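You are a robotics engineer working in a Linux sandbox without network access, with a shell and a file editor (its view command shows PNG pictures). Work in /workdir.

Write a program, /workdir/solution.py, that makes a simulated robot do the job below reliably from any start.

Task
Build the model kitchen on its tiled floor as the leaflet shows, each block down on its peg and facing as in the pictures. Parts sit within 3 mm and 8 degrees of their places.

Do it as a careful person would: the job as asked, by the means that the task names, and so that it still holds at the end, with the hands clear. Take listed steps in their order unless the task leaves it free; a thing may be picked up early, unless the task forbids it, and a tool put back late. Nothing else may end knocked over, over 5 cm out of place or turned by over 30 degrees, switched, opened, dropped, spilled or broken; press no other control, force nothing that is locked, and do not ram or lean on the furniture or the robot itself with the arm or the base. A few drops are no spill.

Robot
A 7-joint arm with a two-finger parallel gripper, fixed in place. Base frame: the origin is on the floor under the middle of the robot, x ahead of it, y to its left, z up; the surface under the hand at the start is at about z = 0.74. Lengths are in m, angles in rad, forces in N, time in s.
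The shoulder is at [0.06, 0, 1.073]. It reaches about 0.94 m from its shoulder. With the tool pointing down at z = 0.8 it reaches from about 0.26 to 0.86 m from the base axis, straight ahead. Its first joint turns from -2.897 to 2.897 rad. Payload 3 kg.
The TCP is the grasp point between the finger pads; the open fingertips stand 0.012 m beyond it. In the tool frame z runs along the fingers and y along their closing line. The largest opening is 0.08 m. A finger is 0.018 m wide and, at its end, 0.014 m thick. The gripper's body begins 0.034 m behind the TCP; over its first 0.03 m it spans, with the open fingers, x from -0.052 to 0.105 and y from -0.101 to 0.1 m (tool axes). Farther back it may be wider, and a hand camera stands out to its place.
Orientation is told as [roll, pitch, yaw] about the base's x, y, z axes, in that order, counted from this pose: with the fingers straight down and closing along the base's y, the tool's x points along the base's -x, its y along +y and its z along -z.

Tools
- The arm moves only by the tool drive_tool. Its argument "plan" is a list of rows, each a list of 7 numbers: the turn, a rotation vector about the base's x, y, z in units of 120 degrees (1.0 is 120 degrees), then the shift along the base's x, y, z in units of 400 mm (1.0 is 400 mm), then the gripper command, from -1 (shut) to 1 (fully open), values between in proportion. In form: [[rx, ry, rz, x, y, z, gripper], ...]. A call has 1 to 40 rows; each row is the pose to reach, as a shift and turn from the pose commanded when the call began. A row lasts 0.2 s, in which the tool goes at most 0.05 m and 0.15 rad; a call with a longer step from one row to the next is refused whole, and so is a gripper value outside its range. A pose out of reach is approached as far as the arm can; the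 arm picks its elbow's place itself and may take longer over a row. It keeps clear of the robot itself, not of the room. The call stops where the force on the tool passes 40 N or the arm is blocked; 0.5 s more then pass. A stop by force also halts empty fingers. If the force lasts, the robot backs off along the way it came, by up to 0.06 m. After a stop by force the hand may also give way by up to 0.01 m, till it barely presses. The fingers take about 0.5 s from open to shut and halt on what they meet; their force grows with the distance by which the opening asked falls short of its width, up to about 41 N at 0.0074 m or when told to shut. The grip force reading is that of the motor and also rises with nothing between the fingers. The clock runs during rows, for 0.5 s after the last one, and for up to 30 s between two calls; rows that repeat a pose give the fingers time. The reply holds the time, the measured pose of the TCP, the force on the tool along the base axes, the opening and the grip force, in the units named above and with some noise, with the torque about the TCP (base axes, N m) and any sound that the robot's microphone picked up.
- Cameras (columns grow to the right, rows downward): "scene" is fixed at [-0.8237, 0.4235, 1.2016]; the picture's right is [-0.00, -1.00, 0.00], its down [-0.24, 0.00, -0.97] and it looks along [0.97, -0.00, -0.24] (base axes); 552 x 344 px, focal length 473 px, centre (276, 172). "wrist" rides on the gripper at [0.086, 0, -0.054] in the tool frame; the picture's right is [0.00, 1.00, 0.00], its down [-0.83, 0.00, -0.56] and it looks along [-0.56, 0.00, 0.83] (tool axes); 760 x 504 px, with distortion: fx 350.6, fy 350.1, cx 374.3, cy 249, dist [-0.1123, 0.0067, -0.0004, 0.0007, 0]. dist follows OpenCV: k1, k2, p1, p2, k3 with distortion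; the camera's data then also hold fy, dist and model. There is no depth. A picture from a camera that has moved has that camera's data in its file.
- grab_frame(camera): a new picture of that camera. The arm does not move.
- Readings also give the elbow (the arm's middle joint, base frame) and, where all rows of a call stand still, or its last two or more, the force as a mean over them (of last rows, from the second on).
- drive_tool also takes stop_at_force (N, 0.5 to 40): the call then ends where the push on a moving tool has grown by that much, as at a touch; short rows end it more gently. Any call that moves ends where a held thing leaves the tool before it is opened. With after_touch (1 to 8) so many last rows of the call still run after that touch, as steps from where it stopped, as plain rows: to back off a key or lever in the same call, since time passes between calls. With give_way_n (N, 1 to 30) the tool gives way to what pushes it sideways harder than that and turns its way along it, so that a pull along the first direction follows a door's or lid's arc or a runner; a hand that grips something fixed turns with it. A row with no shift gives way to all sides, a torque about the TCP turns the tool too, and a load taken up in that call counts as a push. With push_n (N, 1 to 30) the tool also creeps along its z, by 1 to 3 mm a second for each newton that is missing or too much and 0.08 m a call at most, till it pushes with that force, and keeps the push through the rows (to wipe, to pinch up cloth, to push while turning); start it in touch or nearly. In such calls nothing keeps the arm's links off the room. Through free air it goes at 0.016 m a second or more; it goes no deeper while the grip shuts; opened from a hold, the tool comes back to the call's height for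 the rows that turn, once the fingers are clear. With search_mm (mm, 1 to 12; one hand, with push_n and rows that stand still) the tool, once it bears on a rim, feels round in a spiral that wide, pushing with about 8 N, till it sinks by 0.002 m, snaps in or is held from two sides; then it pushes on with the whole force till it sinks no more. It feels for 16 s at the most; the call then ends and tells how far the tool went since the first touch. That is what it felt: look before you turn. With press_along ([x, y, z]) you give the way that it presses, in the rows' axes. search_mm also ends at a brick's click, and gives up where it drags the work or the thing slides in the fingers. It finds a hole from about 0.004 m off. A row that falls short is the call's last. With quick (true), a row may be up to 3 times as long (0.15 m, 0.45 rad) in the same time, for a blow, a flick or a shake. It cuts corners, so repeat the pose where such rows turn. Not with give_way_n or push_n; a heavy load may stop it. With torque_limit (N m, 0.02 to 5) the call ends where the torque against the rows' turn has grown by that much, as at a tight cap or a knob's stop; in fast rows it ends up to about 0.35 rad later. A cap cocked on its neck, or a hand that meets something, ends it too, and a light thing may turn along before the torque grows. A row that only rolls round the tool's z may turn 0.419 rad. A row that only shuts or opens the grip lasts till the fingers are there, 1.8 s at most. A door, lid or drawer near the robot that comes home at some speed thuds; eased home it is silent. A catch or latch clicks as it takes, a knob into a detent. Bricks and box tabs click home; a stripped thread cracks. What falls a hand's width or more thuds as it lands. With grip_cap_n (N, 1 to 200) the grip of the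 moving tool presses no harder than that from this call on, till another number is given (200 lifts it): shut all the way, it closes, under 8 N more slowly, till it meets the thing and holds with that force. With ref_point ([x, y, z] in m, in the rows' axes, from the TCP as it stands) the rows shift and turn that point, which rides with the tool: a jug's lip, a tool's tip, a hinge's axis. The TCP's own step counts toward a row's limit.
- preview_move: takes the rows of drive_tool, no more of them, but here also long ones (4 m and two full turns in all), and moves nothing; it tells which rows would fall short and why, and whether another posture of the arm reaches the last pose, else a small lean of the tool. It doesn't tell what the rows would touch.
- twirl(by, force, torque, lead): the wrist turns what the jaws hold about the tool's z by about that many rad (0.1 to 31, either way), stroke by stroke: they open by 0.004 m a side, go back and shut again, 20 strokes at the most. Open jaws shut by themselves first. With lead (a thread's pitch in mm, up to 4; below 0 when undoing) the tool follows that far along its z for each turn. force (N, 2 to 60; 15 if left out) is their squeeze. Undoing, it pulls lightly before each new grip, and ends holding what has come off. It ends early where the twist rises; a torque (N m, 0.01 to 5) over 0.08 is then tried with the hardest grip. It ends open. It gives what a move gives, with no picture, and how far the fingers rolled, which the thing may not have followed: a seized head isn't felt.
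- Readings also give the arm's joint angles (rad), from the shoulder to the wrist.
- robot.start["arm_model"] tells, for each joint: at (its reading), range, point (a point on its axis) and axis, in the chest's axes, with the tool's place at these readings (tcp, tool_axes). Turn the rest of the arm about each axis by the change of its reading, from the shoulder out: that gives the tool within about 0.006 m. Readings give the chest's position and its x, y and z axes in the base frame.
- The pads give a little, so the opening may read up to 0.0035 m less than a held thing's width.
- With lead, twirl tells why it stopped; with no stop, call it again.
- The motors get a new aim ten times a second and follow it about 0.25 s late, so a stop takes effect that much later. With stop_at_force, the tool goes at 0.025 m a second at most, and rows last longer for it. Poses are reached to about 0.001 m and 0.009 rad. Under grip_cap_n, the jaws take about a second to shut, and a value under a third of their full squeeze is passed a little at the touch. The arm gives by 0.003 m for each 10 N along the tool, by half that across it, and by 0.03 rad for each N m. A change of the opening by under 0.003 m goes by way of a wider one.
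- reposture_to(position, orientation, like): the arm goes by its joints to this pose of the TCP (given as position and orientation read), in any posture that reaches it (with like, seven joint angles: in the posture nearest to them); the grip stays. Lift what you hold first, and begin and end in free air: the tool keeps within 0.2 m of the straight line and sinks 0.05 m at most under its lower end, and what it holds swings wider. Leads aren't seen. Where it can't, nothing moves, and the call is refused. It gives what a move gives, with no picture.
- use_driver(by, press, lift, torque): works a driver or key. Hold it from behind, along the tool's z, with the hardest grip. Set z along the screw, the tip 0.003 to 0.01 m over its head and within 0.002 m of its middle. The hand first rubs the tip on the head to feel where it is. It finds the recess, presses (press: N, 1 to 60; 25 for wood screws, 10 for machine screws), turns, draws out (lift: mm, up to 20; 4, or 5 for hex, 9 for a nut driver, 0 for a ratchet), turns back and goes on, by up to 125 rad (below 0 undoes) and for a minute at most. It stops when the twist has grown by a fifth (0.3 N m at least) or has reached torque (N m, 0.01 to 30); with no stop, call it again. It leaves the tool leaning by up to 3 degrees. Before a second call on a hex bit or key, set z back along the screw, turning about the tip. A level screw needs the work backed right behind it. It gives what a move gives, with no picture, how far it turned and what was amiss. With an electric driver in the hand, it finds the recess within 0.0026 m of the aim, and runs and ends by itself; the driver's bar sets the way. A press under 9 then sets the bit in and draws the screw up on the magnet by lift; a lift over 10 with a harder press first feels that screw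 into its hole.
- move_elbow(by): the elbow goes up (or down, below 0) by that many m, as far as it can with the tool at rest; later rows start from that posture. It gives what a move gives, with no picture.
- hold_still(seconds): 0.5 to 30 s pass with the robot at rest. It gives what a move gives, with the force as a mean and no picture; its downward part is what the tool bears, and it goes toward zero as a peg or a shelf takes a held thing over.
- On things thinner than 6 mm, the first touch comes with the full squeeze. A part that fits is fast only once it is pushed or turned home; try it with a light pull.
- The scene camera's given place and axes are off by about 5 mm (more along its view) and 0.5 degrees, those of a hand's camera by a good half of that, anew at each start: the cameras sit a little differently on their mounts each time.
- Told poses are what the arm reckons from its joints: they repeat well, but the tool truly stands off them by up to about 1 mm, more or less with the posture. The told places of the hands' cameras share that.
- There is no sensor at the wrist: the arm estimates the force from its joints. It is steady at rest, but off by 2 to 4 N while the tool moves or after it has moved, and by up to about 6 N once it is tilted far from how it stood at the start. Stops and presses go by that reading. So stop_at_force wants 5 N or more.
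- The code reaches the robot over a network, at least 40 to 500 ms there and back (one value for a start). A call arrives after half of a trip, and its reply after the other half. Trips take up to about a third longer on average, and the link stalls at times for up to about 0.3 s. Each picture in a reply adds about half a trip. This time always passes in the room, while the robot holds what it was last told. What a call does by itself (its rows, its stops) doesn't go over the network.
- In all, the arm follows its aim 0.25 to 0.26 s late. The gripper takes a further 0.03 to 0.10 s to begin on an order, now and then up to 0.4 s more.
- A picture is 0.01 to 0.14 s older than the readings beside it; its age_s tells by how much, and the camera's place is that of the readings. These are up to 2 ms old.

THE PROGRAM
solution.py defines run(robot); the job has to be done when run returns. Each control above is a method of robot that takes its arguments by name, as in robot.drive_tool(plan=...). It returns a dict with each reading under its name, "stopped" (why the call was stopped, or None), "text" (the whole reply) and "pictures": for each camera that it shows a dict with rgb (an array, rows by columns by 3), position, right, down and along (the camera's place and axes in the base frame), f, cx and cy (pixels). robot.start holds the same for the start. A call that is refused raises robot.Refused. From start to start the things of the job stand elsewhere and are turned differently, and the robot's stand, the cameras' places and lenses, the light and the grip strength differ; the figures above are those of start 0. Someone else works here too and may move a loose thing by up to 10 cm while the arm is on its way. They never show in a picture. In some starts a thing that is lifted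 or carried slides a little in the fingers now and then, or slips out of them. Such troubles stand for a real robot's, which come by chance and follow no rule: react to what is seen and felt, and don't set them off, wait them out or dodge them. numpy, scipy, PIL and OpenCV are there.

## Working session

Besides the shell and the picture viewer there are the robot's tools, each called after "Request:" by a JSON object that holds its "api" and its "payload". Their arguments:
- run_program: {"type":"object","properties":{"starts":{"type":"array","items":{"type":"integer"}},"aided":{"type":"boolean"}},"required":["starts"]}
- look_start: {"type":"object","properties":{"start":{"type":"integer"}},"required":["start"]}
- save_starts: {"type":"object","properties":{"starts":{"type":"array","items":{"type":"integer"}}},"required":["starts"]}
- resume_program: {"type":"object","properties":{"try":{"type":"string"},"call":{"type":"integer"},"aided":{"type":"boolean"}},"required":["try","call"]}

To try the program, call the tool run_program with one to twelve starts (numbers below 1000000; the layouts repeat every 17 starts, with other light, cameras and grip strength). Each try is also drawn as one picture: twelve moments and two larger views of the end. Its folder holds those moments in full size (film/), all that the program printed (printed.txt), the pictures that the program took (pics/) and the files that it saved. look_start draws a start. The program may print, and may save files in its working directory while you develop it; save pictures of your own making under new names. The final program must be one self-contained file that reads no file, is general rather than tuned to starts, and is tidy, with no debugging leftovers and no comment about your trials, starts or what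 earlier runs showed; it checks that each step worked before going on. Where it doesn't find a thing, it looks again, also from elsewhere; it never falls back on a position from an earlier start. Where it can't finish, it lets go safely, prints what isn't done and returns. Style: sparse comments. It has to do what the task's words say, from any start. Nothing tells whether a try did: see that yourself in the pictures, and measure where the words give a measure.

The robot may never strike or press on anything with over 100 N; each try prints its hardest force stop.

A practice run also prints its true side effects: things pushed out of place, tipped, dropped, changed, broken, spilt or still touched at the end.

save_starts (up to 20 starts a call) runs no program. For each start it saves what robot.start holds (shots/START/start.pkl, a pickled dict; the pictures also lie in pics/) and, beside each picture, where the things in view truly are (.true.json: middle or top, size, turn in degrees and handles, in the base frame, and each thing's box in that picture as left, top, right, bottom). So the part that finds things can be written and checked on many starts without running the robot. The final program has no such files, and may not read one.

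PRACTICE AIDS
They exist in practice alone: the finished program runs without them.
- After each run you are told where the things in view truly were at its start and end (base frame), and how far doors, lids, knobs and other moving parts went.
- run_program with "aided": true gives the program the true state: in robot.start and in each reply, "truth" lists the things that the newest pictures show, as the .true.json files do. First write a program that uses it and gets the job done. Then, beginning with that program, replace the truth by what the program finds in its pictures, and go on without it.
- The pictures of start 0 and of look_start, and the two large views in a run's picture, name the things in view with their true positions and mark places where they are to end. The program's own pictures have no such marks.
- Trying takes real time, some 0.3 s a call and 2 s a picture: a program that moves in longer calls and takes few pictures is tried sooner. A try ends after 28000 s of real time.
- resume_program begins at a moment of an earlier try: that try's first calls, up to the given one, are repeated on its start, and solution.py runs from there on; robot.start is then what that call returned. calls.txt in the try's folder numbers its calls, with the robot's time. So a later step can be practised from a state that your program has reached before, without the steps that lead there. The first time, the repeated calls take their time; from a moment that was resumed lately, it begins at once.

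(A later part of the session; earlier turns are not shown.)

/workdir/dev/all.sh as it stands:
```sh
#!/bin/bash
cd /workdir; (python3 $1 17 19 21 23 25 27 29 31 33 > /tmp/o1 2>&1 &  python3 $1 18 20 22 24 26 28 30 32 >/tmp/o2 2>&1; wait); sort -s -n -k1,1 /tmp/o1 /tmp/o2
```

```bash
cd /workdir && (nohup dev/all.sh dev/plan.py > /tmp/planall.txt 2>&1 &) ; cat src/50_scout.py src/60_job.py
```

```text
# ---------------------------------------------------------------- looking

WHOLE_BENCH = (-0.72, -0.24), (0.78, 0.42)
SURVEY = (((0.08, 0.02, 0.3), (0.3, 0.08), 1.3), ((0.22, 0.14, 0.35), (0.24, 0.18), 0), ((0.44, 0.14, 0.35), (0.45, 0.18), 0),
          ((0.6, 0.0, 0.33), (0.42, 0.06), -1.2), ((0.44, -0.17, 0.33), (0.46, 0.0), 0), ((0.22, -0.19, 0.33), (0.24, -0.02), 0))
FACES = list(itertools.product(range(3), (-1, 1)))


class Scout:
    """Takes the pictures that keep the scene up to date. `amiss` lists the spots that want a new look."""

    def __init__(self, arm, scene):
        self.arm, self.scene, self.amiss, self.surveys = arm, scene, [], 0

    def keep_high(self, level):
        """Keeps the hand above the tallest block, wherever that may stand."""
        arm = self.arm
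        self.scene.unknown = Boxes(pose(p=(0, 0, level)), (2, 2, 0.15))
        lowest = apply(arm.T, hand(arm.grip).corners())[:, 2].min()
        if lowest < level + 0.17:
            arm.follow([shifted(arm.T, (level + 0.17 - lowest) * UP)])
        arm.grip = WIDEST

    def look_from_any(self, poses):
        """A picture from the first of these poses that the arm can get to, or None."""
        arm, obstacles = self.arm, self.scene.obstacles()
        slack, gap = arm.room(poses, obstacles)
        for T in poses[(slack > 0.1) & (gap > 0) & (hand(WIDEST).clearance(poses, obstacles) > 0.018)][:8]:
            if arm.travel(T, obstacles, WIDEST):
                return arm.look()
        return None

    def look_from(self, frame, eye, target, bearing):
        """A picture from as near to the wanted place as the arm can get."""
        arm, eye, target = self.arm, apply(frame, eye), apply(frame, target)
        pull, swing, rise = grid(np.arange(-0.06, 0.25, 0.02), np.arange(-1.2, 1.3, 0.3), (0, 0.025, 0.05)).reshape(-1, 3).T
        eyes = eye + pull[:, None] * unit((arm.chain.shoulder - eye) * (1, 1, 0)) + rise[:, None] * UP
        poses = arm.aimed(eyes, target, heading(frame) + bearing + swing)
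        return self.look_from_any(poses[np.argsort(np.abs(pull) + 0.06 * np.abs(swing) + rise)]) or arm.look()

    def find_bench(self):
        arm, scene = self.arm, self.scene
        level, bearing = BENCH_HEIGHT - TABLE_LEVEL, arm.chain.bearing(arm.T)
        self.keep_high(level + MAT_LEVEL)
        for swing in (0, -0.5, 0.5, -1.0, 1.0, -1.5, 1.5):
            frame = pose(turn_z(np.clip(bearing + swing, -1.7, 1.7)), (*arm.chain.shoulder[:2], level))
            floor, clarity = find_floor(self.look_from(frame, (0.40, 0, 0.42), (0.49, 0, 0), 0), level)
            if clarity > 0.15:
                break
        else:
            raise Unfinished("the tiled floor was not found")
        facing = floor @ pose(turn_z(math.pi * (floor[:3, 1] @ (floor[:3, 3] - arm.chain.shoulder) < 0)))
        views = [self.look_from(facing, eye, (0, 0, 0), bearing) for eye, bearing in
                 (((0.17, 0, 0.27), math.pi), ((-0.17, 0, 0.27), 0), ((0, -0.05, 0.28), math.pi / 2), ((0, -0.16, 0.24), math.pi / 2))]
        floor, mount = calibrate(views, floor)
        arm.adopt(views, mount, floor_grey(views, floor))
        scene.bench = bench = Bench(views, floor, arm.chain.shoulder)
        views.append(self.look_from(bench.frame, (0, 0.0, 0.3), (0, 0.29, 0.08), math.pi / 2))
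        bench.find_leaflet(views[3:])
        views += self.survey()
        bench.find_surroundings(views)
        self.update(views, *WHOLE_BENCH)
        if scene.missing():
            self.update(self.survey(), *WHOLE_BENCH)

    def survey(self):
        """Pictures of the whole bench, from other places each time."""
        frame = self.scene.bench.frame
        shift = 0.05 * min(self.surveys, 1) * np.array([math.cos(2.4 * self.surveys), math.sin(2.4 * self.surveys), 0])
        self.surveys += 1
        self.keep_high(frame[2, 3])
        views = [self.look_from(frame, shift + (0, 0.08, 0.33), (0, 0.13, 0), math.pi / 2)]
        for side, (eye, target, swing) in itertools.product((-1, 1), SURVEY):
            views.append(self.look_from(frame, shift + np.multiply(eye, (side, 1, 1)), (side * target[0], target[1], 0), math.pi / 2 - side * swing))
        return views

    def recover(self):
        """Looks round the spot where something is amiss, and over the whole bench if a block stays missing."""
        frame, spot = self.scene.bench.frame, self.amiss[-1]
        x, y, _ = apply(inverse(frame), spot)
        self.keep_high(frame[2, 3])
        views = [self.look_from(frame, (x + dx, min(y + dy, 0.16), 0.3), (x, y, 0), math.pi / 2 + swing)
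                 for dx, dy, swing in ((-0.16, 0, -1.0), (-0.06, -0.14, 0), (0.06, -0.14, 0), (0.16, 0, 1.0), (0, 0.07, 0))]
        self.amiss = [other for other in self.amiss if np.linalg.norm((other - spot)[:2]) > 0.1]
        self.follow_floor(views)
        self.update(views, np.maximum((x - 0.24, y - 0.24), WHOLE_BENCH[0]), np.minimum((x + 0.24, y + 0.24), WHOLE_BENCH[1]))
        if self.scene.missing() and not self.amiss:
            self.update(self.survey(), *WHOLE_BENCH)

    def follow_floor(self, views):
        """Finds the tiled floor anew, with what is built on it, if it has been shifted."""
        scene, floor = self.scene, self.scene.bench.floor
        outline, others, views = scene.outline(), solids(scene.loose()), nearest_views(views, floor[:3, 3], 5)
        if len(views) < 3:
            return

        def rated(T, reaches):
            T = fit(outline, T, views, others, reaches, SNUG * SLIDING)
            return agreement(outline, T, views, others)[0], T

        share, found = rated(floor, (5, 3, 2))
        if share < 0.4:
            shifts = np.arange(-0.12, 0.121, 0.006)
            poses = twisted(floor, grid(shifts, shifts, [0], [0], [0], np.arange(-0.6, 0.61, 0.04)).reshape(-1, 6), floor[:3, 3])
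            scores = rough_score(FLOOR.halves[0], views, poses @ FLOOR.poses[0])
            other = max((rated(T, (10, 7, 5, 3, 2)) for T in poses[np.argsort(-scores)[:30]]), key=lambda pair: pair[0])
            found = other[1] if other[0] > share + 0.15 else floor
        if distance(found, floor) > 0.0025 or angle_between(found, floor) > 0.02:
            scene.bench.floor = found
            for part in scene.built():
                part.T = found @ inverse(floor) @ part.T

    def update(self, views, low, high):
        """Drops the blocks that are no longer where they were, and searches a part of the bench for the missing ones."""
        scene, bench = self.scene, self.scene.bench
        scene.parts = [part for part in scene.parts if not self.absent(part, views)]
        kinds = [kind for kind in scene.missing() if kind not in SMALL]
        found = Search(bench, views, low, high).find(kinds, scene.parts) if kinds else []
        scene.parts += found
        for part in found:
            near = nearest_views(views, part.centre, 8)
            part.T = refit(part, near[:6], scene.occluders(part), bench)[0]
            orient(part, near, scene.occluders(part), close=False)
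            part.views = near[1::-1]
        for kind in SMALL:
            if kind in scene.missing():
                spots = leftovers(bench, views, scene.parts, low, high, 0.012)
                fits = [find_small(kind, spot, bench, views, scene.parts) for spot in spots[:4]]
                scene.parts += [part for rating, part in sorted(fits, key=lambda pair: -pair[0])[:1] if rating > 0.95]
        scene.unknown = Boxes()

    def absent(self, part, views, held=Boxes()):
        outline, others = part.kind.outline, self.scene.occluders(part) + held
        views = nearest_views(views, part.centre, 3)
        share, amount = agreement(outline, fit(outline, part.T, views, others, (5, 3, 2), 1.5 * TIGHT), views, others)
        return amount > 0.15 * outline.size * len(views) and share < (0.2 if part.slot else 0.3)

    def lose(self, part, why):
        self.scene.parts.remove(part)
        self.amiss.append(part.centre)
        raise Mishap(f"the {part.kind.name} {why}")

    def watch(self, view, spot, held=Boxes()):
        """Checks that the loose blocks round a spot are still where they were."""
        for part in self.scene.loose():
            if np.linalg.norm(part.centre - spot) < 0.16 and self.absent(part, [view], held):
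                self.lose(part, "is no longer where it was")

    def track(self, part, view):
        """Refines a block's pose on a close picture."""
        outline, others, bench = part.kind.outline, self.scene.occluders(part), self.scene.bench
        if len(outline.visible(view, part.T, others)[0]) < 0.1 * outline.size:
            return
        T, share = refit(part, [view], others, bench)
        unmoved = agreement(outline, fit(outline, part.T, [view], others, (5, 3, 2), TIGHT), [view], others)[0]
        if max(share, unmoved) < 0.4:
            self.lose(part, "is not where it was")
        if share > unmoved + 0.1:
            part.T, part.views = T, []
        part.views = part.views[-2:] + [view]
        part.T = refit(part, part.views, others, bench)[0]

    def close_look(self, part, views):
        """A close picture of the faces that may be the block's front and have not been seen well, or None."""
        arm, kind, others = self.arm, part.kind, self.scene.occluders(part)
        normals = np.array([sign * part.T[:3, axis] for axis, sign in FACES])
        points = np.array([apply(part.T, face_points(kind.half, axis, sign, (-0.7, 0, 0.7))) for axis, sign in FACES])

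        def quality(eye):
            sight = eye - points.mean(1)
            shown = 1 - others.hide(eye, points.reshape(-1, 3)).reshape(6, -1).mean(1)
            facing = np.clip(((unit(sight) * normals).sum(1) - 0.22) / 0.45, 0, 1) ** (1 if len(views) < 2 else 3)
            return facing * shown ** 2 / np.maximum(np.linalg.norm(sight, axis=1), 0.15)

        fronts = np.array([-(part.T @ Q)[:3, 1] for Q in [np.eye(4)] + part.rivals])
        wanted = np.where((normals @ fronts.T > 0.9).any(1), 1.0, 0.25) / (1 + 0.6 * sum(quality(view.eye) for view in views))
        away, elevation, azimuth = grid((0.15, 0.19, 0.24, 0.3), np.radians((26, 36, 48, 62)), np.arange(16) * math.pi / 8).reshape(-1, 3).T
        eyes = part.centre - away[:, None] * np.column_stack([np.cos(elevation) * np.cos(azimuth), np.cos(elevation) * np.sin(azimuth), -np.sin(elevation)])
        poses = arm.aimed(eyes, part.centre, azimuth)
        gains = np.array([quality(eye) @ wanted for eye in eyes]) * (1 - 0.04 * np.abs(arm.chain.split(poses)[0] - arm.chain.split(arm.T)[0]))
        for view in views:
            gains *= np.minimum(np.linalg.norm(eyes - view.eye, axis=1) / 0.1, 1)
        return self.look_from_any(poses[np.argsort(-gains)][:(gains > 0).sum()])

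    def inspect(self, part):
        """Takes close pictures of a block until it is plain how it lies, or no further picture helps."""
        scene, views = self.scene, []
        part.inspections += 1
        while len(views) < 6:
            view = self.close_look(part, views)
            if view is None:
                break
            views.append(view)
            others = scene.occluders(part)
            if part.kind not in SMALL or len(views) > 3:
                self.track(part, view)
                orient(part, [view], others, close=True)
            elif len(views) == 3:
                part.T, share = refind_small(part, scene.bench, views, [other for other in scene.parts if other is not part])
                if share < 0.35:
                    self.lose(part, "is not where it was")
                part.ways, part.views = Part(part.kind, part.T).ways, list(views)
                orient(part, views, others, close=True)
            else:
                continue
            if not part.rivals:
                break
        part.inspected = True

    def locate(self, slot, view, hiding):
        """A slot's pose as one picture shows it, by the kitchen round it and by the block below."""
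        scene, floor = self.scene, self.scene.bench.floor
        others = hiding + solids(scene.loose())
        outline = scene.outline().near(slot.T[:3, 3] - slot.kind.half * UP, 0.13)
        seen = fit(outline, floor, [view], others, (7, 5, 3, 2), np.repeat([0.0015, 0.005], 3))
        share, amount = agreement(outline, seen, [view], others)
        if share < 0.25 and amount > 60:
            self.amiss.append(floor[:3, 3])
            raise Mishap("the kitchen is not where it was")
        if slot.on is None:
            return seen @ slot.T
        others += solids(part for part in scene.built() if part.slot is not slot.on)
        below = fit(slot.on.kind.outline, seen @ slot.on.T, [view], others, (3, 2, 2), np.array([3e-4, 3e-4, 1e-4, 1e-3, 1e-3, 0.01]))
        return below @ inverse(slot.on.T) @ slot.T

    def aligned(self, slot, view):
        """The picture with its camera's place corrected, so that it shows the slot just where the scene has it."""
        return view.within(self.locate(slot, view, Boxes()) @ inverse(self.scene.place(slot)))

    def misfit(self, part, views):
        """A block's pose on or round its peg, how well the pictures bear that out, and how far its edges are off."""
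        kind, others = part.kind, self.scene.occluders(part)
        in_sight = agreement(kind.marked, part.T, views, others)[1] + 1

        def rated(T, play):
            T = fit(kind.marked, T, views, others, (8, 5, 3, 2), play)
            share, amount = agreement(kind.marked, T, views, others)
            return share * min(1.0, 1.1 * amount / in_sight), T

        share, T = rated(part.T, np.repeat([0.001, 0.02], 3))
        if share < 0.7:
            lean = min(0.2, 0.003 / kind.half[:2].min())
            steps = np.random.default_rng(0).normal((0, 0, 0.003, 0, 0, 0), (0.003, 0.003, 0.0015, lean, lean, 0.1), (80, 6))
            other = max((rated(twisted(part.T, step, part.centre), SNUG) for step in steps), key=lambda pair: pair[0])
            share, T = other if other[0] > share + 0.1 else (share, T)
        seen = kind.marked.points[np.concatenate([kind.marked.visible(view, T, others)[0] for view in views])]
        return T, share, np.linalg.norm(apply(T, seen) - apply(part.T, seen), axis=1).max(initial=0)

    def verify(self, part, slot, views):
        """Checks that a block sits in its slot, on closer pictures if these leave doubt."""
        scene, views = self.scene, [self.aligned(slot, view) for view in views]
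        part.T = min(scene.place(slot) @ part.kind.likenesses, key=lambda T: angle_between(T, part.T))
        for looks in range(3):
            T, share, off = self.misfit(part, views)
            view = self.close_look(part, views) if looks < 2 and (share < 0.55 or off > 0.0028) else None
            if view is None:
                break
            views = views[:3 if looks else 1] + [self.aligned(slot, view)]
        if share > 0.35 and off < 0.0035:
            part.slot = slot
            return
        scene.unseat(part)
        if share <= 0.35:
            self.lose(part, "has left its place")
        part.T = T
        raise Mishap(f"the {part.kind.name} does not sit right")

    def check_kitchen(self):
        """Looks over the finished kitchen; True if the uppermost blocks, and so all, are still in their places."""
        scene = self.scene
        self.keep_high(scene.bench.frame[2, 3])
        views = [self.look_from(scene.bench.floor, (x, -0.13, 0.27), (0.2 * x, 0.02, 0.05), math.pi / 2 + 4 * x) for x in (0, -0.13, 0.13)]
        scene.unknown = Boxes()
        for part in scene.uppermost():
            self.verify(part, part.slot, views)
        return True


# ---------------------------------------------------------------- the job

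HOVER, ABOVE_PEG = 0.018, 0.009
IN_HAND, SLID = np.array([[0.0005, 0.0005, 0.001, 0.004, 0.02, 0.004], [0.0015, 0.0005, 0.004, 0.004, 0.08, 0.004]])


class Builder:
    """`held` is the block in the hand, and `hold` its pose in the tool's frame."""

    def __init__(self, robot):
        self.arm, self.scene = Arm(robot), Scene()
        self.scout, self.planner = Scout(self.arm, self.scene), Planner(self.arm, self.scene)
        self.held, self.hold, self.grasp, self.deadlocks = None, None, None, 0

    def build(self):
        self.scout.find_bench()
        mishaps = 0
        for _ in range(250):
            if self.arm.thud:
                self.arm.thud = False
                self.scout.amiss.insert(0, self.scene.bench.floor[:3, 3])
            try:
                if self.held:
                    self.set_down()
                elif self.scout.amiss:
                    self.scout.recover()
                elif self.scene.open_slots():
                    self.advance(self.scene.open_slots()[0])
                elif self.scout.check_kitchen():
                    return
            except Mishap as mishap:
                print(f"Trying again: {mishap}.")
                mishaps += 1
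                if mishaps > 25:
                    break
                self.back_off()
        raise Unfinished("too much went wrong")

    def advance(self, slot):
        """Inspects a block or moves one, whichever is next needed to fill the slot."""
        scene, planner = self.scene, self.planner
        if not any(part.kind is slot.kind for part in scene.loose()):
            if self.scout.surveys > 5:
                raise Unfinished(f"the {slot.kind.name} was not found")
            return self.scout.update(self.scout.survey(), *WHOLE_BENCH)
        move = planner.rescue()
        for part in sorted((part for part in scene.loose() if part.kind is slot.kind), key=lambda part: distance(part.T, scene.place(slot))):
            if not move and not part.inspected:
                return self.scout.inspect(part)
            if not move and part.rivals and part.inspections < 2:
                move = planner.aside(part, part.boxes.grown(0.03))
            move = move or planner.towards(part, slot)
        if not move:
            self.deadlocks += 1
            if self.deadlocks > 4:
                raise Unfinished(f"no way was found to bring the {slot.kind.name} to its place")
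            planner.failures.clear()
            self.scout.lose(part, "seems out of reach as it lies")
        if not move.part.inspected:
            return self.scout.inspect(move.part)
        self.take(move.part, move.grasp)
        self.put(move.goal, move.slot)

    def travel(self, target, opening, onward):
        arm = self.arm
        if not arm.travel(target, self.scene.obstacles(), opening, onward):
            self.check_grip()
            self.planner.failures.append(onward)
            if arm.stopped:
                self.scene.unknown += (fingers(arm.width) + arm.load).moved(arm.T).grown(0.01)
                self.scout.amiss.append(arm.T[:3, 3])
            raise Mishap("the arm did not get where it was sent")

    def opening(self, tool, width, obstacles, most):
        """As wide an opening round a block as the things beside it allow."""
        poses = backed(tool, np.array([0, 0.02, 0.04])[:, None])
        openings = np.minimum(width + np.arange(2 * FINGER_TRAVEL, most + MM, 0.002), WIDEST)
        gaps = np.array([fingers(opening).clearance(poses, obstacles).min() for opening in openings])
        return openings[np.flatnonzero(gaps >= np.minimum(gaps[0] - 0.0003, (openings - width) / 2))[-1]]

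    def take(self, part, grasp):
        arm, scene = self.arm, self.scene
        planned, widest = skewed(part.T @ grasp.pose, part.skew), across(grasp.width, part.skew)
        opening = self.opening(planned, widest, scene.obstacles(part), 0.012 if grasp.by_peg else 0.022)
        self.travel(backed(planned, STAND_OFF), opening, planned)
        view = arm.look()
        self.scout.track(part, view)
        self.scout.watch(view, part.centre)
        tool = skewed(part.T @ grasp.pose, part.skew)
        if distance(tool, planned) > 0.006 or angle_between(tool, planned) > 0.12:
            raise Mishap(f"the {part.kind.name} lies otherwise than it seemed")
        ground = fingers(opening).clearance(tool[None], scene.bench.fixtures())[0]
        tool = shifted(tool, (0.003 if grasp.by_peg else np.clip(0.0012 - ground, 0, 0.002)) * UP)
        arm.follow([backed(tool, STAND_OFF - 0.005)])
        if not (arm.creep(backed(tool, 0.004), 0.004) and arm.creep(tool, 0.002)) or grasp.by_peg and not arm.touch(0.012):
            self.planner.failures.append(tool)
            arm.follow([backed(arm.T, STAND_OFF)], 0.01)
            self.scout.lose(part, "could not be reached")
        arm.set_grip(0.0)
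        felt = grasp.width if grasp.makeshift or part.skew else min(2 * part.kind.half, key=lambda side: abs(side - 0.0004 - arm.width))
        if not max(grasp.width - 0.004, 0.001) < arm.width < widest + 0.002 or abs(felt - grasp.width) > MM:
            arm.set_grip(opening)
            arm.follow([backed(arm.T, STAND_OFF)], 0.01)
            self.scout.lose(part, "was not gripped as planned")
        scene.parts.remove(part)
        part.moves, part.views, part.slot = part.moves + 1, [], None
        self.held, self.hold, self.grasp = part, inverse(grasp.pose), grasp
        if not part.skew:
            actual = inverse(arm.T) @ part.T
            pitch = turn_vector(actual[:3, :3] @ grasp.pose[:3, :3]) * (0, 1, 0)
            self.hold = twisted(self.hold, np.r_[(actual - self.hold)[:3, 3] * (1, 0, 1), pitch], self.hold[:3, 3])
        arm.follow([shifted(arm.T, (0.012 if grasp.by_peg else 0.025) * UP)], 0.008)
        self.check_hold(loose=bool(part.skew or grasp.makeshift))
        if not grasp.makeshift and arm.load[:1].contain(PAD).mean() < 0.4 * grasp.contact and arm.touch(0.035):
            self.release(arm.T @ self.hold, None)
            raise Mishap(f"the {part.kind.name} slid too far in the fingers")

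    def check_grip(self):
        arm, part = self.arm, self.held
        if part and arm.width < max(self.grasp.width - 0.0055, 0.001):
            self.held, arm.load = None, Boxes()
            self.scout.amiss.append(apply(arm.T, self.hold[:3, 3]))
            raise Mishap(f"the {part.kind.name} slipped out of the fingers")

    def check_hold(self, loose=False):
        """Measures how the block sits in the fingers, where it may have slid down. Returns the picture."""
        self.check_grip()
        arm, view, kind = self.arm, self.arm.look(), self.held.kind
        tool = view.told @ inverse(arm.camera)
        level = tool @ pose(turn([0, math.atan2(tool[2, 0], tool[2, 2]), 0]))
        before, pads = inverse(level) @ tool @ self.hold, apply(inverse(level) @ tool, PAD)
        views, others = [view.within(level)], self.scene.others().grown(0.001).moved(inverse(level))
        in_sight = agreement(kind.marked, before, views, others)[1] + 1

        def rated(T, reaches, play):
            T = fit(kind.marked, T, views, others, reaches, SNUG if loose else play)
            share, amount = agreement(kind.marked, T, views, others)
            x, _, z = (T - before)[:3, 3]
            doubt = min(20 * math.hypot(x, max(z, 0)), 0.12) + 0.25 * angle_between(T, before) + (not kind.boxes.moved(T).contain(pads).any())
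            return share * min(1.0, 1.1 * amount / in_sight) - doubt, T

        share, T = rated(before, (8, 5, 3, 2), IN_HAND)
        least = share + 0.06
        for enough, xs, drops, angles in ((0.85, (-3, 0, 3), range(0, 31, 3), [0]), (0.6, range(-12, 13, 4), range(0, 31, 5), np.arange(-3, 4) / 5)):
            for step in grid(np.multiply(xs, MM), [0], np.multiply(drops, -MM), [0], angles, [0]).reshape(-1, 6) if share < enough and in_sight > 30 else ():
                other = rated(twisted(before, step, np.zeros(3)), (12, 8, 5, 3, 2), SLID)
                share, T = other if other[0] > max(share, least) else (share, T)
        self.hold, self.share = inverse(tool) @ level @ T, share
        arm.load = self.held.kind.boxes.moved(self.hold)
        return view

    def hover_pose(self, goal):
        """A tool pose a little above the goal, and aside from it where that gives more room."""
        shape, obstacles, tool = self.arm.shape(), self.scene.obstacles(), goal @ inverse(self.hold)
        offsets = grid((-12, -6, -3, 0, 3, 6, 12), (-24, -12, 0, 12, 24), [0]).reshape(-1, 3) * MM @ goal[:3, :3].T

        def gaps(shifts, cap):
            return shape.clearance(shifted(tool, shifts.reshape(-1, 3)), obstacles, cap).reshape(len(offsets), -1).min(1)

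        coming = gaps(offsets[:, None] + np.outer((HOVER, 0.04, 0.08, 0.14), UP), 0.01)
        sliding = gaps(offsets[:, None] * np.array([0.35, 0.7, 1])[:, None] + ABOVE_PEG * UP, 0.003)
        return shifted(tool, offsets[np.argmax(coming + 3 * sliding - 0.15 * np.linalg.norm(offsets, axis=1))] + HOVER * UP)

    def put(self, goal, slot, leeway=0.006):
        """Takes the block to a slot or a free place, where it may come to bear `leeway` higher than expected."""
        arm, scene, part = self.arm, self.scene, self.held
        for attempt in range(4):
            if attempt:
                arm.follow([shifted(arm.T, ABOVE_PEG * UP), self.hover_pose(goal)], 0.005)
            else:
                self.travel(self.hover_pose(goal), 0.0, goal @ inverse(self.hold))
            view = self.check_hold()
            self.scout.watch(view, goal[:3, 3], arm.load.moved(arm.T))
            if slot:
                places = self.scout.locate(slot, view, arm.load.moved(arm.T)) @ part.kind.likenesses
                goal = min(places, key=lambda T: angle_between(T, goal))
            height = self.lower(goal, feel=slot is not None and attempt > 1)
            if abs(height) < 0.0028 if slot else height < leeway:
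                return self.release(goal, slot)
            if not slot:
                scene.unknown += part.kind.body.moved(goal).grown(0.01)
                self.scout.amiss.append(goal[:3, 3])
                break
        self.planner.failures.append(goal @ self.grasp.pose)
        raise Mishap(f"the {part.kind.name} did not go down")

    def lower(self, goal, feel):
        """Lowers the block until it bears, and tells how far above the goal that is."""
        arm, tool = self.arm, goal @ inverse(self.hold)
        above = shifted(tool, ABOVE_PEG * UP)
        aside = (apply(arm.T, self.hold[:3, 3]) - goal[:3, 3]) * (1, 1, 0)
        if arm.creep(shifted(above, aside), 0.003) and arm.creep(above, 0.003):
            arm.settle(above, apply(self.hold, -self.held.kind.half * UP))
            for _ in range(3):
                before = arm.T[2, 3]
                touched = arm.touch(before - tool[2, 3] + 0.015)
                if not touched or arm.T[2, 3] < tool[2, 3] + 0.0012 or arm.T[2, 3] > before - 0.0004:
                    break
            if feel and arm.T[2, 3] > tool[2, 3] + 0.0025:
                arm.feel_for_hole()
        self.check_grip()
        return arm.T[2, 3] - tool[2, 3]

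    def release(self, goal, slot):
        arm, scene, part = self.arm, self.scene, self.held
        part.T, part.inspected = goal, not part.rivals
        arm.set_grip(self.opening(arm.T, arm.width, scene.obstacles(), 0.012))
        self.held, arm.load = None, Boxes()
        scene.parts.append(part)
        arm.follow([backed(arm.T, 0.01), backed(arm.T, STAND_OFF)], 0.012)
        view = arm.look()
        if slot:
            self.scout.verify(part, slot, [view])
        else:
            self.scout.track(part, view)

    def set_down(self):
        """Puts the block in the hand on any free place."""
        arm, part = self.arm, self.held
        self.check_hold()
        part.T = arm.T @ self.hold
        grasps = np.rec.array([(inverse(self.hold), self.grasp.width, self.grasp.contact, False, False)], GRASP)
        move = self.planner.shifting(part, grasps, np.zeros(1), self.scene.kitchen())
        if not np.isfinite(move.cost):
            grasps.pose[0] = self.grasp.pose
            move = self.planner.shifting(part, grasps, np.zeros(1), self.scene.kitchen())
        if not np.isfinite(move.cost):
            raise Unfinished(f"no free place was found for the {part.kind.name}")
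        self.put(move.goal, None, HOVER - 0.003)

    def back_off(self):
        self.arm.creep(shifted(self.arm.T, 0.03 * UP), 0.005)

    def leave(self):
        """Lets go of what is still held, where it bears on something, and takes the hand clear."""
        arm = self.arm
        if self.held:
            arm.touch(0.3)
            arm.set_grip(min(arm.width + 0.012, WIDEST))
            arm.follow([backed(arm.T, STAND_OFF)], 0.012)
        self.scout.keep_high(BENCH_HEIGHT + 0.06)


def run(robot):
    builder = Builder(robot)
    try:
        builder.build()
        print("The kitchen is built.")
    except (Unfinished, Mishap, robot.Refused) as reason:
        print(f"Stopped: {reason}. Not in place: {', '.join(slot.kind.name for slot in builder.scene.open_slots())}.")
    builder.leave()
```

```bash
cd /workdir && cat src/20_view.py src/25_bench.py
```

```text
# ---------------------------------------------------------------- pictures

HIDDEN, THING, WOOD, MAT = range(4)
WOOD_HUE, MAT_HUE = (0.073, -0.173), (-0.37, -0.153)


def tint(rgb):
    """Red and blue against green, as logarithms, and the logarithm of green."""
    r, g, b = np.moveaxis(np.log(np.asarray(rgb, np.float32) + 6), -1, 0)
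    return np.stack([r - g, b - g, g], -1)


def has_hue(tints, hue, least, aside):
    along = tints[..., :2] @ np.float32(hue) / np.dot(hue, hue)
    return (along > least) & (along < 2.3) & (np.abs(tints[..., :2] @ unit(np.float32([-hue[1], hue[0]]))) < aside)


class View:
    """A picture with its camera. `mount` corrects the told place of the camera; `grey` is the tiled floor's tint."""

    def __init__(self, picture, mount=np.eye(4), blind=Boxes(), grey=None):
        self.rgb, self.grey = np.ascontiguousarray(picture["rgb"], dtype=np.uint8), grey
        axes = Rotation.from_matrix(np.array([picture["right"], picture["down"], picture["along"]]).T).as_matrix()
        self.told = pose(axes, picture["position"])
        self.T = self.told @ mount
        self.focal = np.array([picture["f"], picture.get("fy", picture["f"])])
        self.centre = np.array([picture["cx"], picture["cy"]])
        self.dist = np.array(picture.get("dist", np.zeros(5)), dtype=float)
        self.size = np.array(self.rgb.shape[1::-1])
        self.free = cv2.circle(np.zeros(self.rgb.shape[:2], np.uint8), self.centre.astype(int), int(1.17 * self.focal[0]), 1, -1)
        self.free[self.silhouette(blind.moved(self.told))] = 0

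    @property
    def eye(self):
        return self.T[:3, 3]

    def within(self, frame):
        """The same picture, for points that are given in another frame."""
        view = copy.copy(self)
        view.T = inverse(frame) @ self.T
        return view

    def project(self, points):
        q = (points - self.eye) @ self.T[:3, :3]
        depth = np.maximum(q[..., 2], 1e-4)
        x, y = np.clip(q[..., 0] / depth, -4, 4), np.clip(q[..., 1] / depth, -4, 4)
        k1, k2, p1, p2, k3 = self.dist
        r2 = np.minimum(x * x + y * y, 2.6)
        gain = 1 + r2 * (k1 + r2 * (k2 + r2 * k3)) + 2 * (p1 * y + p2 * x)
        return np.stack([x * gain + p2 * r2, y * gain + p1 * r2], -1) * self.focal + self.centre

    def slope(self, points):
        """How the pixel of each point changes as the point moves: (n, 2, 3)."""
        uv = self.project(points[:, None] + np.vstack([np.zeros(3), np.eye(3) * 1e-5]))
        return np.swapaxes(uv[:, 1:] - uv[:, :1], 1, 2) / 1e-5

    def rays(self, uv):
        K = np.array([[self.focal[0], 0, self.centre[0]], [0, self.focal[1], self.centre[1]], [0, 0, 1]])
        xy = cv2.undistortPointsIter(np.reshape(uv, (-1, 1, 2)).astype(float), K, self.dist, None, None, (3, 30, 1e-6))
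        return np.column_stack([xy[:, 0], np.ones(len(xy))]) @ self.T[:3, :3].T

    def on_level(self, uv, z):
        rays = self.rays(uv)
        return self.eye + rays * ((z - self.eye[2]) / np.minimum(rays[:, 2], -1e-3))[:, None]

    def silhouette(self, boxes):
        mask = np.zeros(self.rgb.shape[:2], np.uint8)
        for box in boxes.corners().reshape(-1, 8, 3):
            outline = self.project((box[:, None] + box).reshape(-1, 3) / 2)
            cv2.fillConvexPoly(mask, cv2.convexHull(np.clip(outline, -3000, 3000).astype(np.int32)), 1)
        return mask > 0

    def lookup(self, image, uv):
        """The image's values at the nearest pixels, and 0 outside of it."""
        u, v = (uv[..., 0] + 0.5).astype(np.int32), (uv[..., 1] + 0.5).astype(np.int32)
        inside = (u >= 4) & (v >= 4) & (u < self.size[0] - 4) & (v < self.size[1] - 4)
        values = image[v * inside, u * inside]
        return values * inside.reshape(inside.shape + (1,) * (image.ndim - 2))

    def shows(self, uv):
        return self.lookup(self.free, uv) > 0

    def colours(self, uv):
        grid = np.reshape(uv, (len(uv), -1, 2)).astype(np.float32)
        values = cv2.remap(self.rgb, grid, None, cv2.INTER_LINEAR, borderMode=cv2.BORDER_REPLICATE)
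        return values.reshape(uv.shape[:-1] + (3,)).astype(np.float32)

    def flattened(self, T, xs, ys):
        """The picture laid onto the plane z = 0 of a frame, and where it shows that plane."""
        uv = self.project(apply(T, grid(xs, ys, [0.0])[:, :, 0]))
        return self.colours(uv), self.shows(uv)

    def tints(self):
        return (tint(cv2.GaussianBlur(self.rgb.astype(np.float32), (0, 0), 1.0)) - self.grey).astype(np.float16)

    def cover(self):
        """Each pixel as HIDDEN by the hand, taken by a THING, or bare WOOD or MAT."""
        tints = self.tints.astype(np.float32)
        return np.uint8(np.select([has_hue(tints, WOOD_HUE, 0.6, 0.1), has_hue(tints, MAT_HUE, 0.55, 0.13)], [WOOD, MAT], THING) * self.free)

    def edge_map(self):
        """At half size, for six directions: how near each pixel is to an edge that runs that way."""
        image = cv2.GaussianBlur(self.rgb.astype(np.float32), (0, 0), 1.1)
        image = np.log(image + 30)
        dx, dy = cv2.Sobel(image, -1, 1, 0), cv2.Sobel(image, -1, 0, 1)
        xx, yy, xy = (dx * dx).sum(2), (dy * dy).sum(2), (dx * dy).sum(2)
        power, angle = xx + yy, 0.5 * np.arctan2(2 * xy, xx - yy)
        crest = cv2.Canny(*(np.int16(1000 * np.sqrt(power) * f(angle)) for f in (np.cos, np.sin)), 60, 110, L2gradient=True)
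        near_thing = cv2.dilate(cv2.morphologyEx(np.uint8(self.cover == THING), cv2.MORPH_OPEN, np.ones((3, 3))), np.ones((5, 5)))
        strength = 255 * power / (power + 0.035) * (crest > 0) * self.free * (0.35 + 0.65 * near_thing)
        layers = []
        for k in range(6):
            layer = np.uint8(strength * (np.abs(np.sin(angle - k * math.pi / 6)) > 0.92))
            for radius in range(7):
                shape = cv2.getStructuringElement(cv2.MORPH_CROSS if radius % 2 else cv2.MORPH_RECT, (3, 3))
                layer = np.maximum(layer, cv2.subtract(cv2.dilate(layer, shape), 30))
            layers.append(np.where(self.free, np.maximum(layer, 1), 0)[::2, ::2])
        return np.pad(np.array(layers), ((0, 0), (1, 1), (1, 1)))

    def find_edges(self, points, tangents, thin, reach):
        """Searches across each model edge for an edge (or a thin dark line) in the picture.

        Returns the offsets in pixels, their strengths and how the offsets change as the points move."""
        uv, slope = self.project(points), self.slope(points)
        along = unit((slope @ tangents[..., None])[..., 0])
        across = along[:, ::-1] * (-1, 1)
        steps = np.arange(-math.ceil(reach) - 3, math.ceil(reach) + 4)
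        strip = (uv[:, None, None] + steps[:, None, None] * across[:, None, None]
                 + np.array([-2.0, 0.0, 2.0])[:, None] * along[:, None, None])
        profile = self.colours(strip).sum(2) / 3
        level = profile[:, 2:-2].sum(2) / 3
        contrast = np.linalg.norm(profile[:, 3:-1] - profile[:, 1:-3], axis=2)
        dip = np.maximum((profile[:, 4:] + profile[:, :-4]).sum(2) / 3 - 2 * level, 0)
        contrast = np.where(thin[:, None], dip, contrast)
        left, middle, right = contrast[:, :-2], contrast[:, 1:-1], contrast[:, 2:]
        offset = steps[3:-3] + np.clip(0.5 * (right - left) / np.maximum(2 * middle - left - right, 1e-6), -0.5, 0.5)
        ratio = (middle / (level[:, 1:-1] + 40) / 0.09) ** 2
        strength = ratio / (1 + ratio) * (middle >= left) * (middle >= right) * (np.abs(offset) <= reach)
        best = np.argmax(strength * ratio ** 0.1 * np.exp(-(offset / reach) ** 2), axis=1)
        rows = np.arange(len(best))
        return offset[rows, best], strength[rows, best], (across[:, None] @ slope)[:, 0]


class Outline:
    """Sample points along the edges of a shape, with the faces that meet there. Round things show only their silhouettes."""

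    def __init__(self, boxes, spacing, lines=(), tubes=(), core=Boxes()):
        segments = []
        for T, half in zip(boxes.poses, boxes.halves):
            for a in range(3):
                for s, t in itertools.product((-1, 1), repeat=2):
                    n1, n2 = s * T[:3, (a + 1) % 3], t * T[:3, (a + 2) % 3]
                    middle = T[:3, 3] + n1 * half[(a + 1) % 3] + n2 * half[(a + 2) % 3]
                    if half[a] > 3.1 * MM:
                        segments.append((middle, T[:3, a] * half[a], n1, n2, False, False))
        for start, end, normal, thin in lines:
            segments.append((np.add(start, end) * MM / 2, np.subtract(end, start) * MM / 2, normal, normal, thin, False))
        for start, end, radius in tubes:
            middle, half = np.add(start, end) * MM / 2, np.subtract(end, start) * MM / 2
            normals = turn(np.outer(np.arange(25) * math.pi / 12, unit(half))) @ (1, 0, 0)
            segments += [(middle + radius * MM * normals[k], half, normals[k - 1], normals[k + 1], False, True) for k in range(1, 24, 2)]
        rows = []
        for middle, half, *traits in segments:
            length = np.linalg.norm(half)
            n = max(2, round(2 * length / spacing))
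            rows += [(middle + half * (1 - min(0.3, MM / length)) * ((2 * k + 1) / n - 1), half / length, *traits) for k in range(n)]
        self.points, self.tangents, self.n1, self.n2, self.thin, self.smooth = (np.array(column) for column in zip(*rows))
        self.solid, self.size = (boxes + core).grown(-0.3 * MM), len(rows) - 0.75 * self.smooth.sum()

    def near(self, point, radius):
        outline, kept = copy.copy(self), np.linalg.norm(self.points - point, axis=1) < radius
        for name in ("points", "tangents", "n1", "n2", "thin", "smooth"):
            setattr(outline, name, getattr(self, name)[kept])
        return outline

    def visible(self, view, T, others=Boxes()):
        """Indices of the samples in sight, and which of those lie on the silhouette."""
        eye = apply(inverse(T), view.eye)
        sight = unit(eye - self.points)
        a, b = (sight * self.n1).sum(1), (sight * self.n2).sum(1)
        front, back = np.maximum(a, b), np.minimum(a, b)
        facing = np.where(self.smooth, front * back < 0, (front > 0.1) & (np.abs(back - 0.05) > 0.05))
        index = np.flatnonzero(facing & view.shows(view.project(apply(T, self.points))))
        if len(index):
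            index = index[~(self.solid + others.moved(inverse(T))).hide(eye, self.points[index] + sight[index] * 0.6 * MM)]
        return index, back[index] < 0


def edge_rows(outline, T, view, index, reach, about):
    """Weighted linear equations for a small motion of T that brings its edges onto the picture's."""
    points = apply(T, outline.points[index])
    offset, strength, slope = view.find_edges(points, outline.tangents[index] @ T[:3, :3].T, outline.thin[index], reach)
    return np.hstack([slope, np.cross(points - about, slope)]), offset, strength


def robust_step(J, offset, strength, scale, stiffness, pull):
    """Solves J step = offset, outliers aside, against springs that pull the step towards `pull`."""
    step = np.zeros(J.shape[1])
    for spread in (2.0, 1.3, 1.0, 1.0):
        weighted = J.T * (strength / (1 + ((offset - J @ step) / (scale * spread)) ** 2) ** 2)
        step = np.linalg.solve(weighted @ J + np.diag(stiffness), weighted @ offset + stiffness * pull)
    return step


LOOSE, SNUG, TIGHT = np.repeat([0.02, 0.4], 3), np.repeat([0.003, 0.08], 3), np.repeat([0.001, 0.01], 3)
SLIDING = np.array([1, 1, 0.01, 0.01, 0.01, 1])


def fit(outline, T, views, others=Boxes(), reaches=(6, 4, 3, 2), play=LOOSE):
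    """Refines a pose on the edges in the views; `play` is how far each coordinate is expected to be off."""
    about = apply(T, outline.points.mean(0))
    total = np.zeros(6)
    for reach in reaches:
        seen = [(view, outline.visible(view, T, others)[0]) for view in views]
        rows = [edge_rows(outline, T, view, index, reach, about + total[:3]) for view, index in seen if len(index)]
        if not rows:
            break
        J, offset, strength = (np.concatenate(column) for column in zip(*rows))
        step = robust_step(J, offset, strength, 0.4 * reach, (0.5 * reach / play) ** 2, -total)
        T = twisted(T, step, about + total[:3])
        total += step
    return T


def agreement(outline, T, views, others=Boxes(), reach=1.5):
    """The share of the edges in sight that the pictures bear out, and how much of them is in sight."""
    found = expected = 0.0
    for view in views:
        index, silhouette = outline.visible(view, T, others)
        if len(index):
            _, offset, strength = edge_rows(outline, T, view, index, reach + 0.5, T[:3, 3])
            weight = np.where(silhouette, 1.0, 0.5)
            found += weight @ (strength * np.exp(-0.5 * (offset / reach) ** 2))
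            expected += weight.sum()
    return found / (expected + 1.0), expected


def support(outline, T, views, others):
    """Like the agreement, but higher for a pose that accounts for more edges."""
    share, amount = agreement(outline, T, views, others)
    return 1.6 * (share - 0.3) * amount / outline.size


BOX_EDGES = np.array([(i, j) for i, j in itertools.combinations(range(8), 2) if np.abs(CORNERS[i] - CORNERS[j]).sum() == 2])
EDGE_MIDDLES = CORNERS[BOX_EDGES].mean(1)


def rough_score(half, views, poses):
    """For many poses of a box: how much of its edges lies near edges in the pictures."""
    if len(poses) > 3000:
        return np.concatenate([rough_score(half, views, poses[i:i + 3000]) for i in range(0, len(poses), 3000)])
    points = apply(poses, np.vstack([CORNERS, EDGE_MIDDLES]) * half)
    found, expected = np.zeros(len(poses)), np.full(len(poses), 30.0)
    for view in views:
        eye = ((view.eye - poses[:, None, :3, 3]) @ poses[:, :3, :3]).astype(np.float32)
        faces = ((eye * np.float32(EDGE_MIDDLES) > half) @ np.ones(3, np.float32))
        uv = np.float32(view.project(points) / 2 + 1.5)
        first, middle, last = uv[:, BOX_EDGES[:, 0]], uv[:, 8:], uv[:, BOX_EDGES[:, 1]]
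        du, dv = np.moveaxis(last - first, -1, 0)
        weight = np.minimum(np.hypot(du, dv), 45) * np.float32([0, 1, 0.5])[faces.astype(int)]
        layer = np.rint(np.arctan2(dv, du) * (6 / math.pi) + 12).astype(np.int32) % 6
        _, rows, columns = view.edge_map.shape
        for at in (0.75 * first + 0.25 * middle, 0.25 * first + 0.75 * middle, 0.25 * last + 0.75 * middle, 0.75 * last + 0.25 * middle):
            u, v = np.clip(at[..., 0], 0, columns - 1).astype(np.int32), np.clip(at[..., 1], 0, rows - 1).astype(np.int32)
            near = view.edge_map.take((layer * rows + v) * columns + u)
            found += (weight * near).sum(1) / 255
            expected += (weight * (near > 0)).sum(1)
    return found / expected


def climb(score, half, poses, spread, rounds=7, tries=40):
    """Moves each pose of a box to where its score is higher, by random steps that shrink."""
    random = np.random.default_rng(0)
    for k in range(rounds):
        steps = random.normal(size=(len(poses), tries, 6)) * np.repeat(spread, 3) * 0.76 ** k * (random.random((len(poses), tries, 6)) < 0.6)
        steps[:, 0] = 0
        pivots = apply(poses, random.uniform(-1, 1, (tries, 3)) * half)
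        R = turn(steps[..., 3:].reshape(-1, 3)).reshape(len(poses), tries, 3, 3)
        moved = pose(R, pivots + steps[..., :3] - (R @ pivots[..., None])[..., 0]) @ poses[:, None]
        scores = score(moved.reshape(-1, 4, 4)).reshape(len(poses), tries)
        poses = moved[np.arange(len(poses)), scores.argmax(1)]
    return poses, scores.max(1)


# ---------------------------------------------------------------- the bench

FLOOR_OUTLINE = Outline(FLOOR, 0.005, TILE_LINES)


def find_floor(view, level):
    """The pose of the tiled floor, from the pattern of its orange pegs, and how clearly its faintest pegs show."""
    cell = 0.003
    axis = np.arange(-0.45, 0.45, cell)
    frame = pose(p=view.on_level(view.centre, level + 0.005)[0])
    colours, seen = view.flattened(frame, axis, axis)
    warmth = tint(colours) @ np.float32([1, -1, 0])
    spots = np.clip(cv2.GaussianBlur(warmth, (0, 0), 1.3) - ndimage.maximum_filter(
        cv2.GaussianBlur(warmth, (0, 0), 1.0), footprint=np.abs(np.hypot(*np.mgrid[-7:8, -7:8]) - 6.3) < 0.5), 0, 0.25)
    spots = np.pad(cv2.dilate(spots * seen, np.ones((3, 3))) + cv2.GaussianBlur(spots * seen, (0, 0), 1.2), 50)
    pegs, n, best = np.column_stack([FLOOR_PEGS, np.zeros(9)]) * MM, len(axis), (-1, None, None)
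    for yaw in np.radians(np.arange(0, 360, 2)):
        values = np.array([spots[i:i + n, j:j + n] for i, j, _ in np.rint(pegs @ turn_z(yaw).T / cell).astype(int) + 50])
        i, j = np.unravel_index(values.sum(0).argmax(), (n, n))
        if values[:, i, j].sum() > best[0]:
            best = values[:, i, j].sum(), np.sort(values[:, i, j])[1], frame @ pose(turn_z(yaw), (axis[i], axis[j], -0.005))
    return best[2], best[1]


def calibrate(views, floor):
    """Finds the camera's error on its mount together with the floor's pose; the views are corrected."""
    mount, total = inverse(views[0].told) @ views[0].T, np.zeros(12)
    play = np.r_[0.02, 0.02, 0.01, 1e-4, 1e-4, 0.1, np.full(3, 0.005), np.full(3, 0.008)]
    for reach in (10, 7, 5, 3, 2, 2):
        rows = []
        for view in views:
            index = FLOOR_OUTLINE.visible(view, floor)[0]
            J, offset, strength = edge_rows(FLOOR_OUTLINE, floor, view, index, reach, floor[:3, 3])
            about_eye = J[:, 3:] + np.cross(floor[:3, 3] - view.eye, J[:, :3])
            rows.append((np.hstack([J, -J[:, :3] @ view.T[:3, :3], -about_eye @ view.T[:3, :3]]), offset, strength))
        step = robust_step(*(np.concatenate(column) for column in zip(*rows)), 0.4 * reach, (3 / play) ** 2, -total)
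        floor, mount, total = twisted(floor, step[:6], floor[:3, 3]), mount @ pose(turn(step[9:]), step[6:9]), total + step
        for view in views:
            view.T = view.told @ mount
    return floor, mount


def floor_grey(views, floor):
    points = apply(floor, grid(np.arange(-0.13, 0.13, 0.01), np.arange(-0.08, 0.08, 0.01), [0.0]).reshape(-1, 3))
    pixels = [(view, view.project(points)) for view in views]
    return np.median(np.concatenate([tint(view.colours(uv))[view.shows(uv)] for view, uv in pixels]), axis=0)


def share(views, points, classes):
    """For each point, the share of the pictures showing it in which it falls on these classes of pixel."""
    cover = np.array([view.lookup(view.cover, view.project(points)) for view in views])
    return np.isin(cover, classes).sum(0) / np.maximum((cover != HIDDEN).sum(0), 1)


def bounding_box(points, low, high):
    """The smallest upright box round some points of the plane; its x runs along its longer side."""
    centre, size, angle = cv2.minAreaRect(np.float32(points))
    T = pose(turn_z(math.radians(angle + 90 * (size[1] > size[0]))), (*centre, (low + high) / 2))
    return Boxes(T, (max(size) / 2, min(size) / 2, (high - low) / 2))


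class Bench:
    """The things that stay in place. Its frame lies on the mat, with x along the bench and y away from the robot."""

    def __init__(self, views, floor, shoulder):
        axis = np.arange(-0.7, 0.7, 0.004)
        cells = grid(axis, axis, [MAT_LEVEL])[:, :, 0]
        green = ndimage.binary_opening(share(views, apply(floor, cells), [MAT]) > 0.3, iterations=2)
        labels = ndimage.label(green | (np.abs(cells[..., :2]) < FLOOR.halves[0, :2] + 0.03).all(2))[0]
        T = floor @ bounding_box(cells[green & (labels == labels[len(axis) // 2, len(axis) // 2])][:, :2], MAT_LEVEL, MAT_LEVEL).poses[0]
        T = T @ pose(turn_z(math.pi * (T[:3, 1] @ (T[:3, 3] - shoulder) < 0)))
        self.frame = fit(Outline(WORK_MAT, 0.01), T, views, reaches=(16, 10, 6, 4, 3), play=np.array([0.02, 0.02, 1e-5, 1e-5, 1e-5, 0.03]))
        self.mat = WORK_MAT.moved(self.frame)
        self.floor, self.leaflet, self.trays = floor, Boxes(), Boxes()
        self.table = Boxes.spanning(block(2000, 1200, -60, -10, y=380)).moved(self.frame)

    def fixtures(self):
        return FLOOR.moved(self.floor) + self.mat + self.table + self.leaflet + self.trays

    def backdrop(self):
        """The fixtures that are neither wood nor mat."""
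        return self.leaflet + self.trays + FLOOR[:1].grown(-0.002).moved(self.floor)

    def occluders(self):
        return self.backdrop() + (self.mat + self.table).grown(-0.001)

    def level(self, points, margin=0.0):
        """The height of the ground under each point, with the mat and the floor wider by a margin."""
        height = np.full(len(points), self.floor[2, 3] + TABLE_LEVEL)
        for box, level in ((self.mat, MAT_LEVEL), (FLOOR[:1].moved(self.floor), 0.0)):
            height[box.grown(UP + margin).contain(points)] = self.floor[2, 3] + level
        return height

    def find_leaflet(self, views):
        """The leaflet leans back behind the mat; the space behind it counts as solid."""
        places = grid(np.arange(-0.3, 0.3, 0.006), np.arange(0.1, 0.32, 0.005), [-0.003]).reshape(-1, 3)
        poses = self.frame @ pose(turn([-math.pi / 6, 0, 0]), places) @ LEAFLET.poses[0]
        score = functools.partial(rough_score, LEAFLET.halves[0], views)
        poses, scores = climb(score, LEAFLET.halves[0], poses[np.argsort(-score(poses))[:8]], (0.004, 0.015))
        self.leaflet = Boxes(poses[scores.argmax()] @ pose(p=(0, 0.06, 0)), LEAFLET.halves + (0, 0.06, 0))

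    def find_surroundings(self, views):
        """The table's front and ends, and the trays: wide things that hide the wood behind the mat."""
        xs, ys = np.arange(-1.0, 1.0, 0.005), np.arange(-0.35, 0.5, 0.005)
        cells = grid(xs, ys, [TABLE_LEVEL - MAT_LEVEL])[:, :, 0]
        bare = ndimage.binary_opening(share(views, apply(self.frame, cells), [WOOD, MAT]) > 0.5, iterations=3)
        front = ys[np.argmax(bare[np.abs(xs) < 0.4].mean(0) > 0.5)]
        left, right = xs[bare[:, (ys > 0) & (ys < 0.2)].mean(1) > 0.5][[0, -1]]
        self.table = Boxes.spanning(np.array([left, right, front, 0.6, -0.06, -0.01]) / MM).moved(self.frame)
        taken = share(views, apply(self.frame, cells + TRAY_HEIGHT * UP), [THING]) > 0.8
        taken &= ~ndimage.binary_erosion(bare) & (cells[..., 0] > left + 0.01) & (cells[..., 0] < right - 0.01) & (cells[..., 1] > 0.1)
        beside = np.abs(self.leaflet.local(apply(self.frame, cells.reshape(-1, 3)))[0, :, 0]) > LEAFLET.halves[0, 0] + 0.1
        labels, n = ndimage.label(ndimage.binary_opening(ndimage.binary_fill_holes(taken) & beside.reshape(taken.shape), np.ones((17, 17))))
        self.trays = join(bounding_box(cells[labels == k + 1][:, :2], -0.01, TRAY_HEIGHT - 0.01) for k in range(n)).grown(0.003).moved(self.frame)
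```

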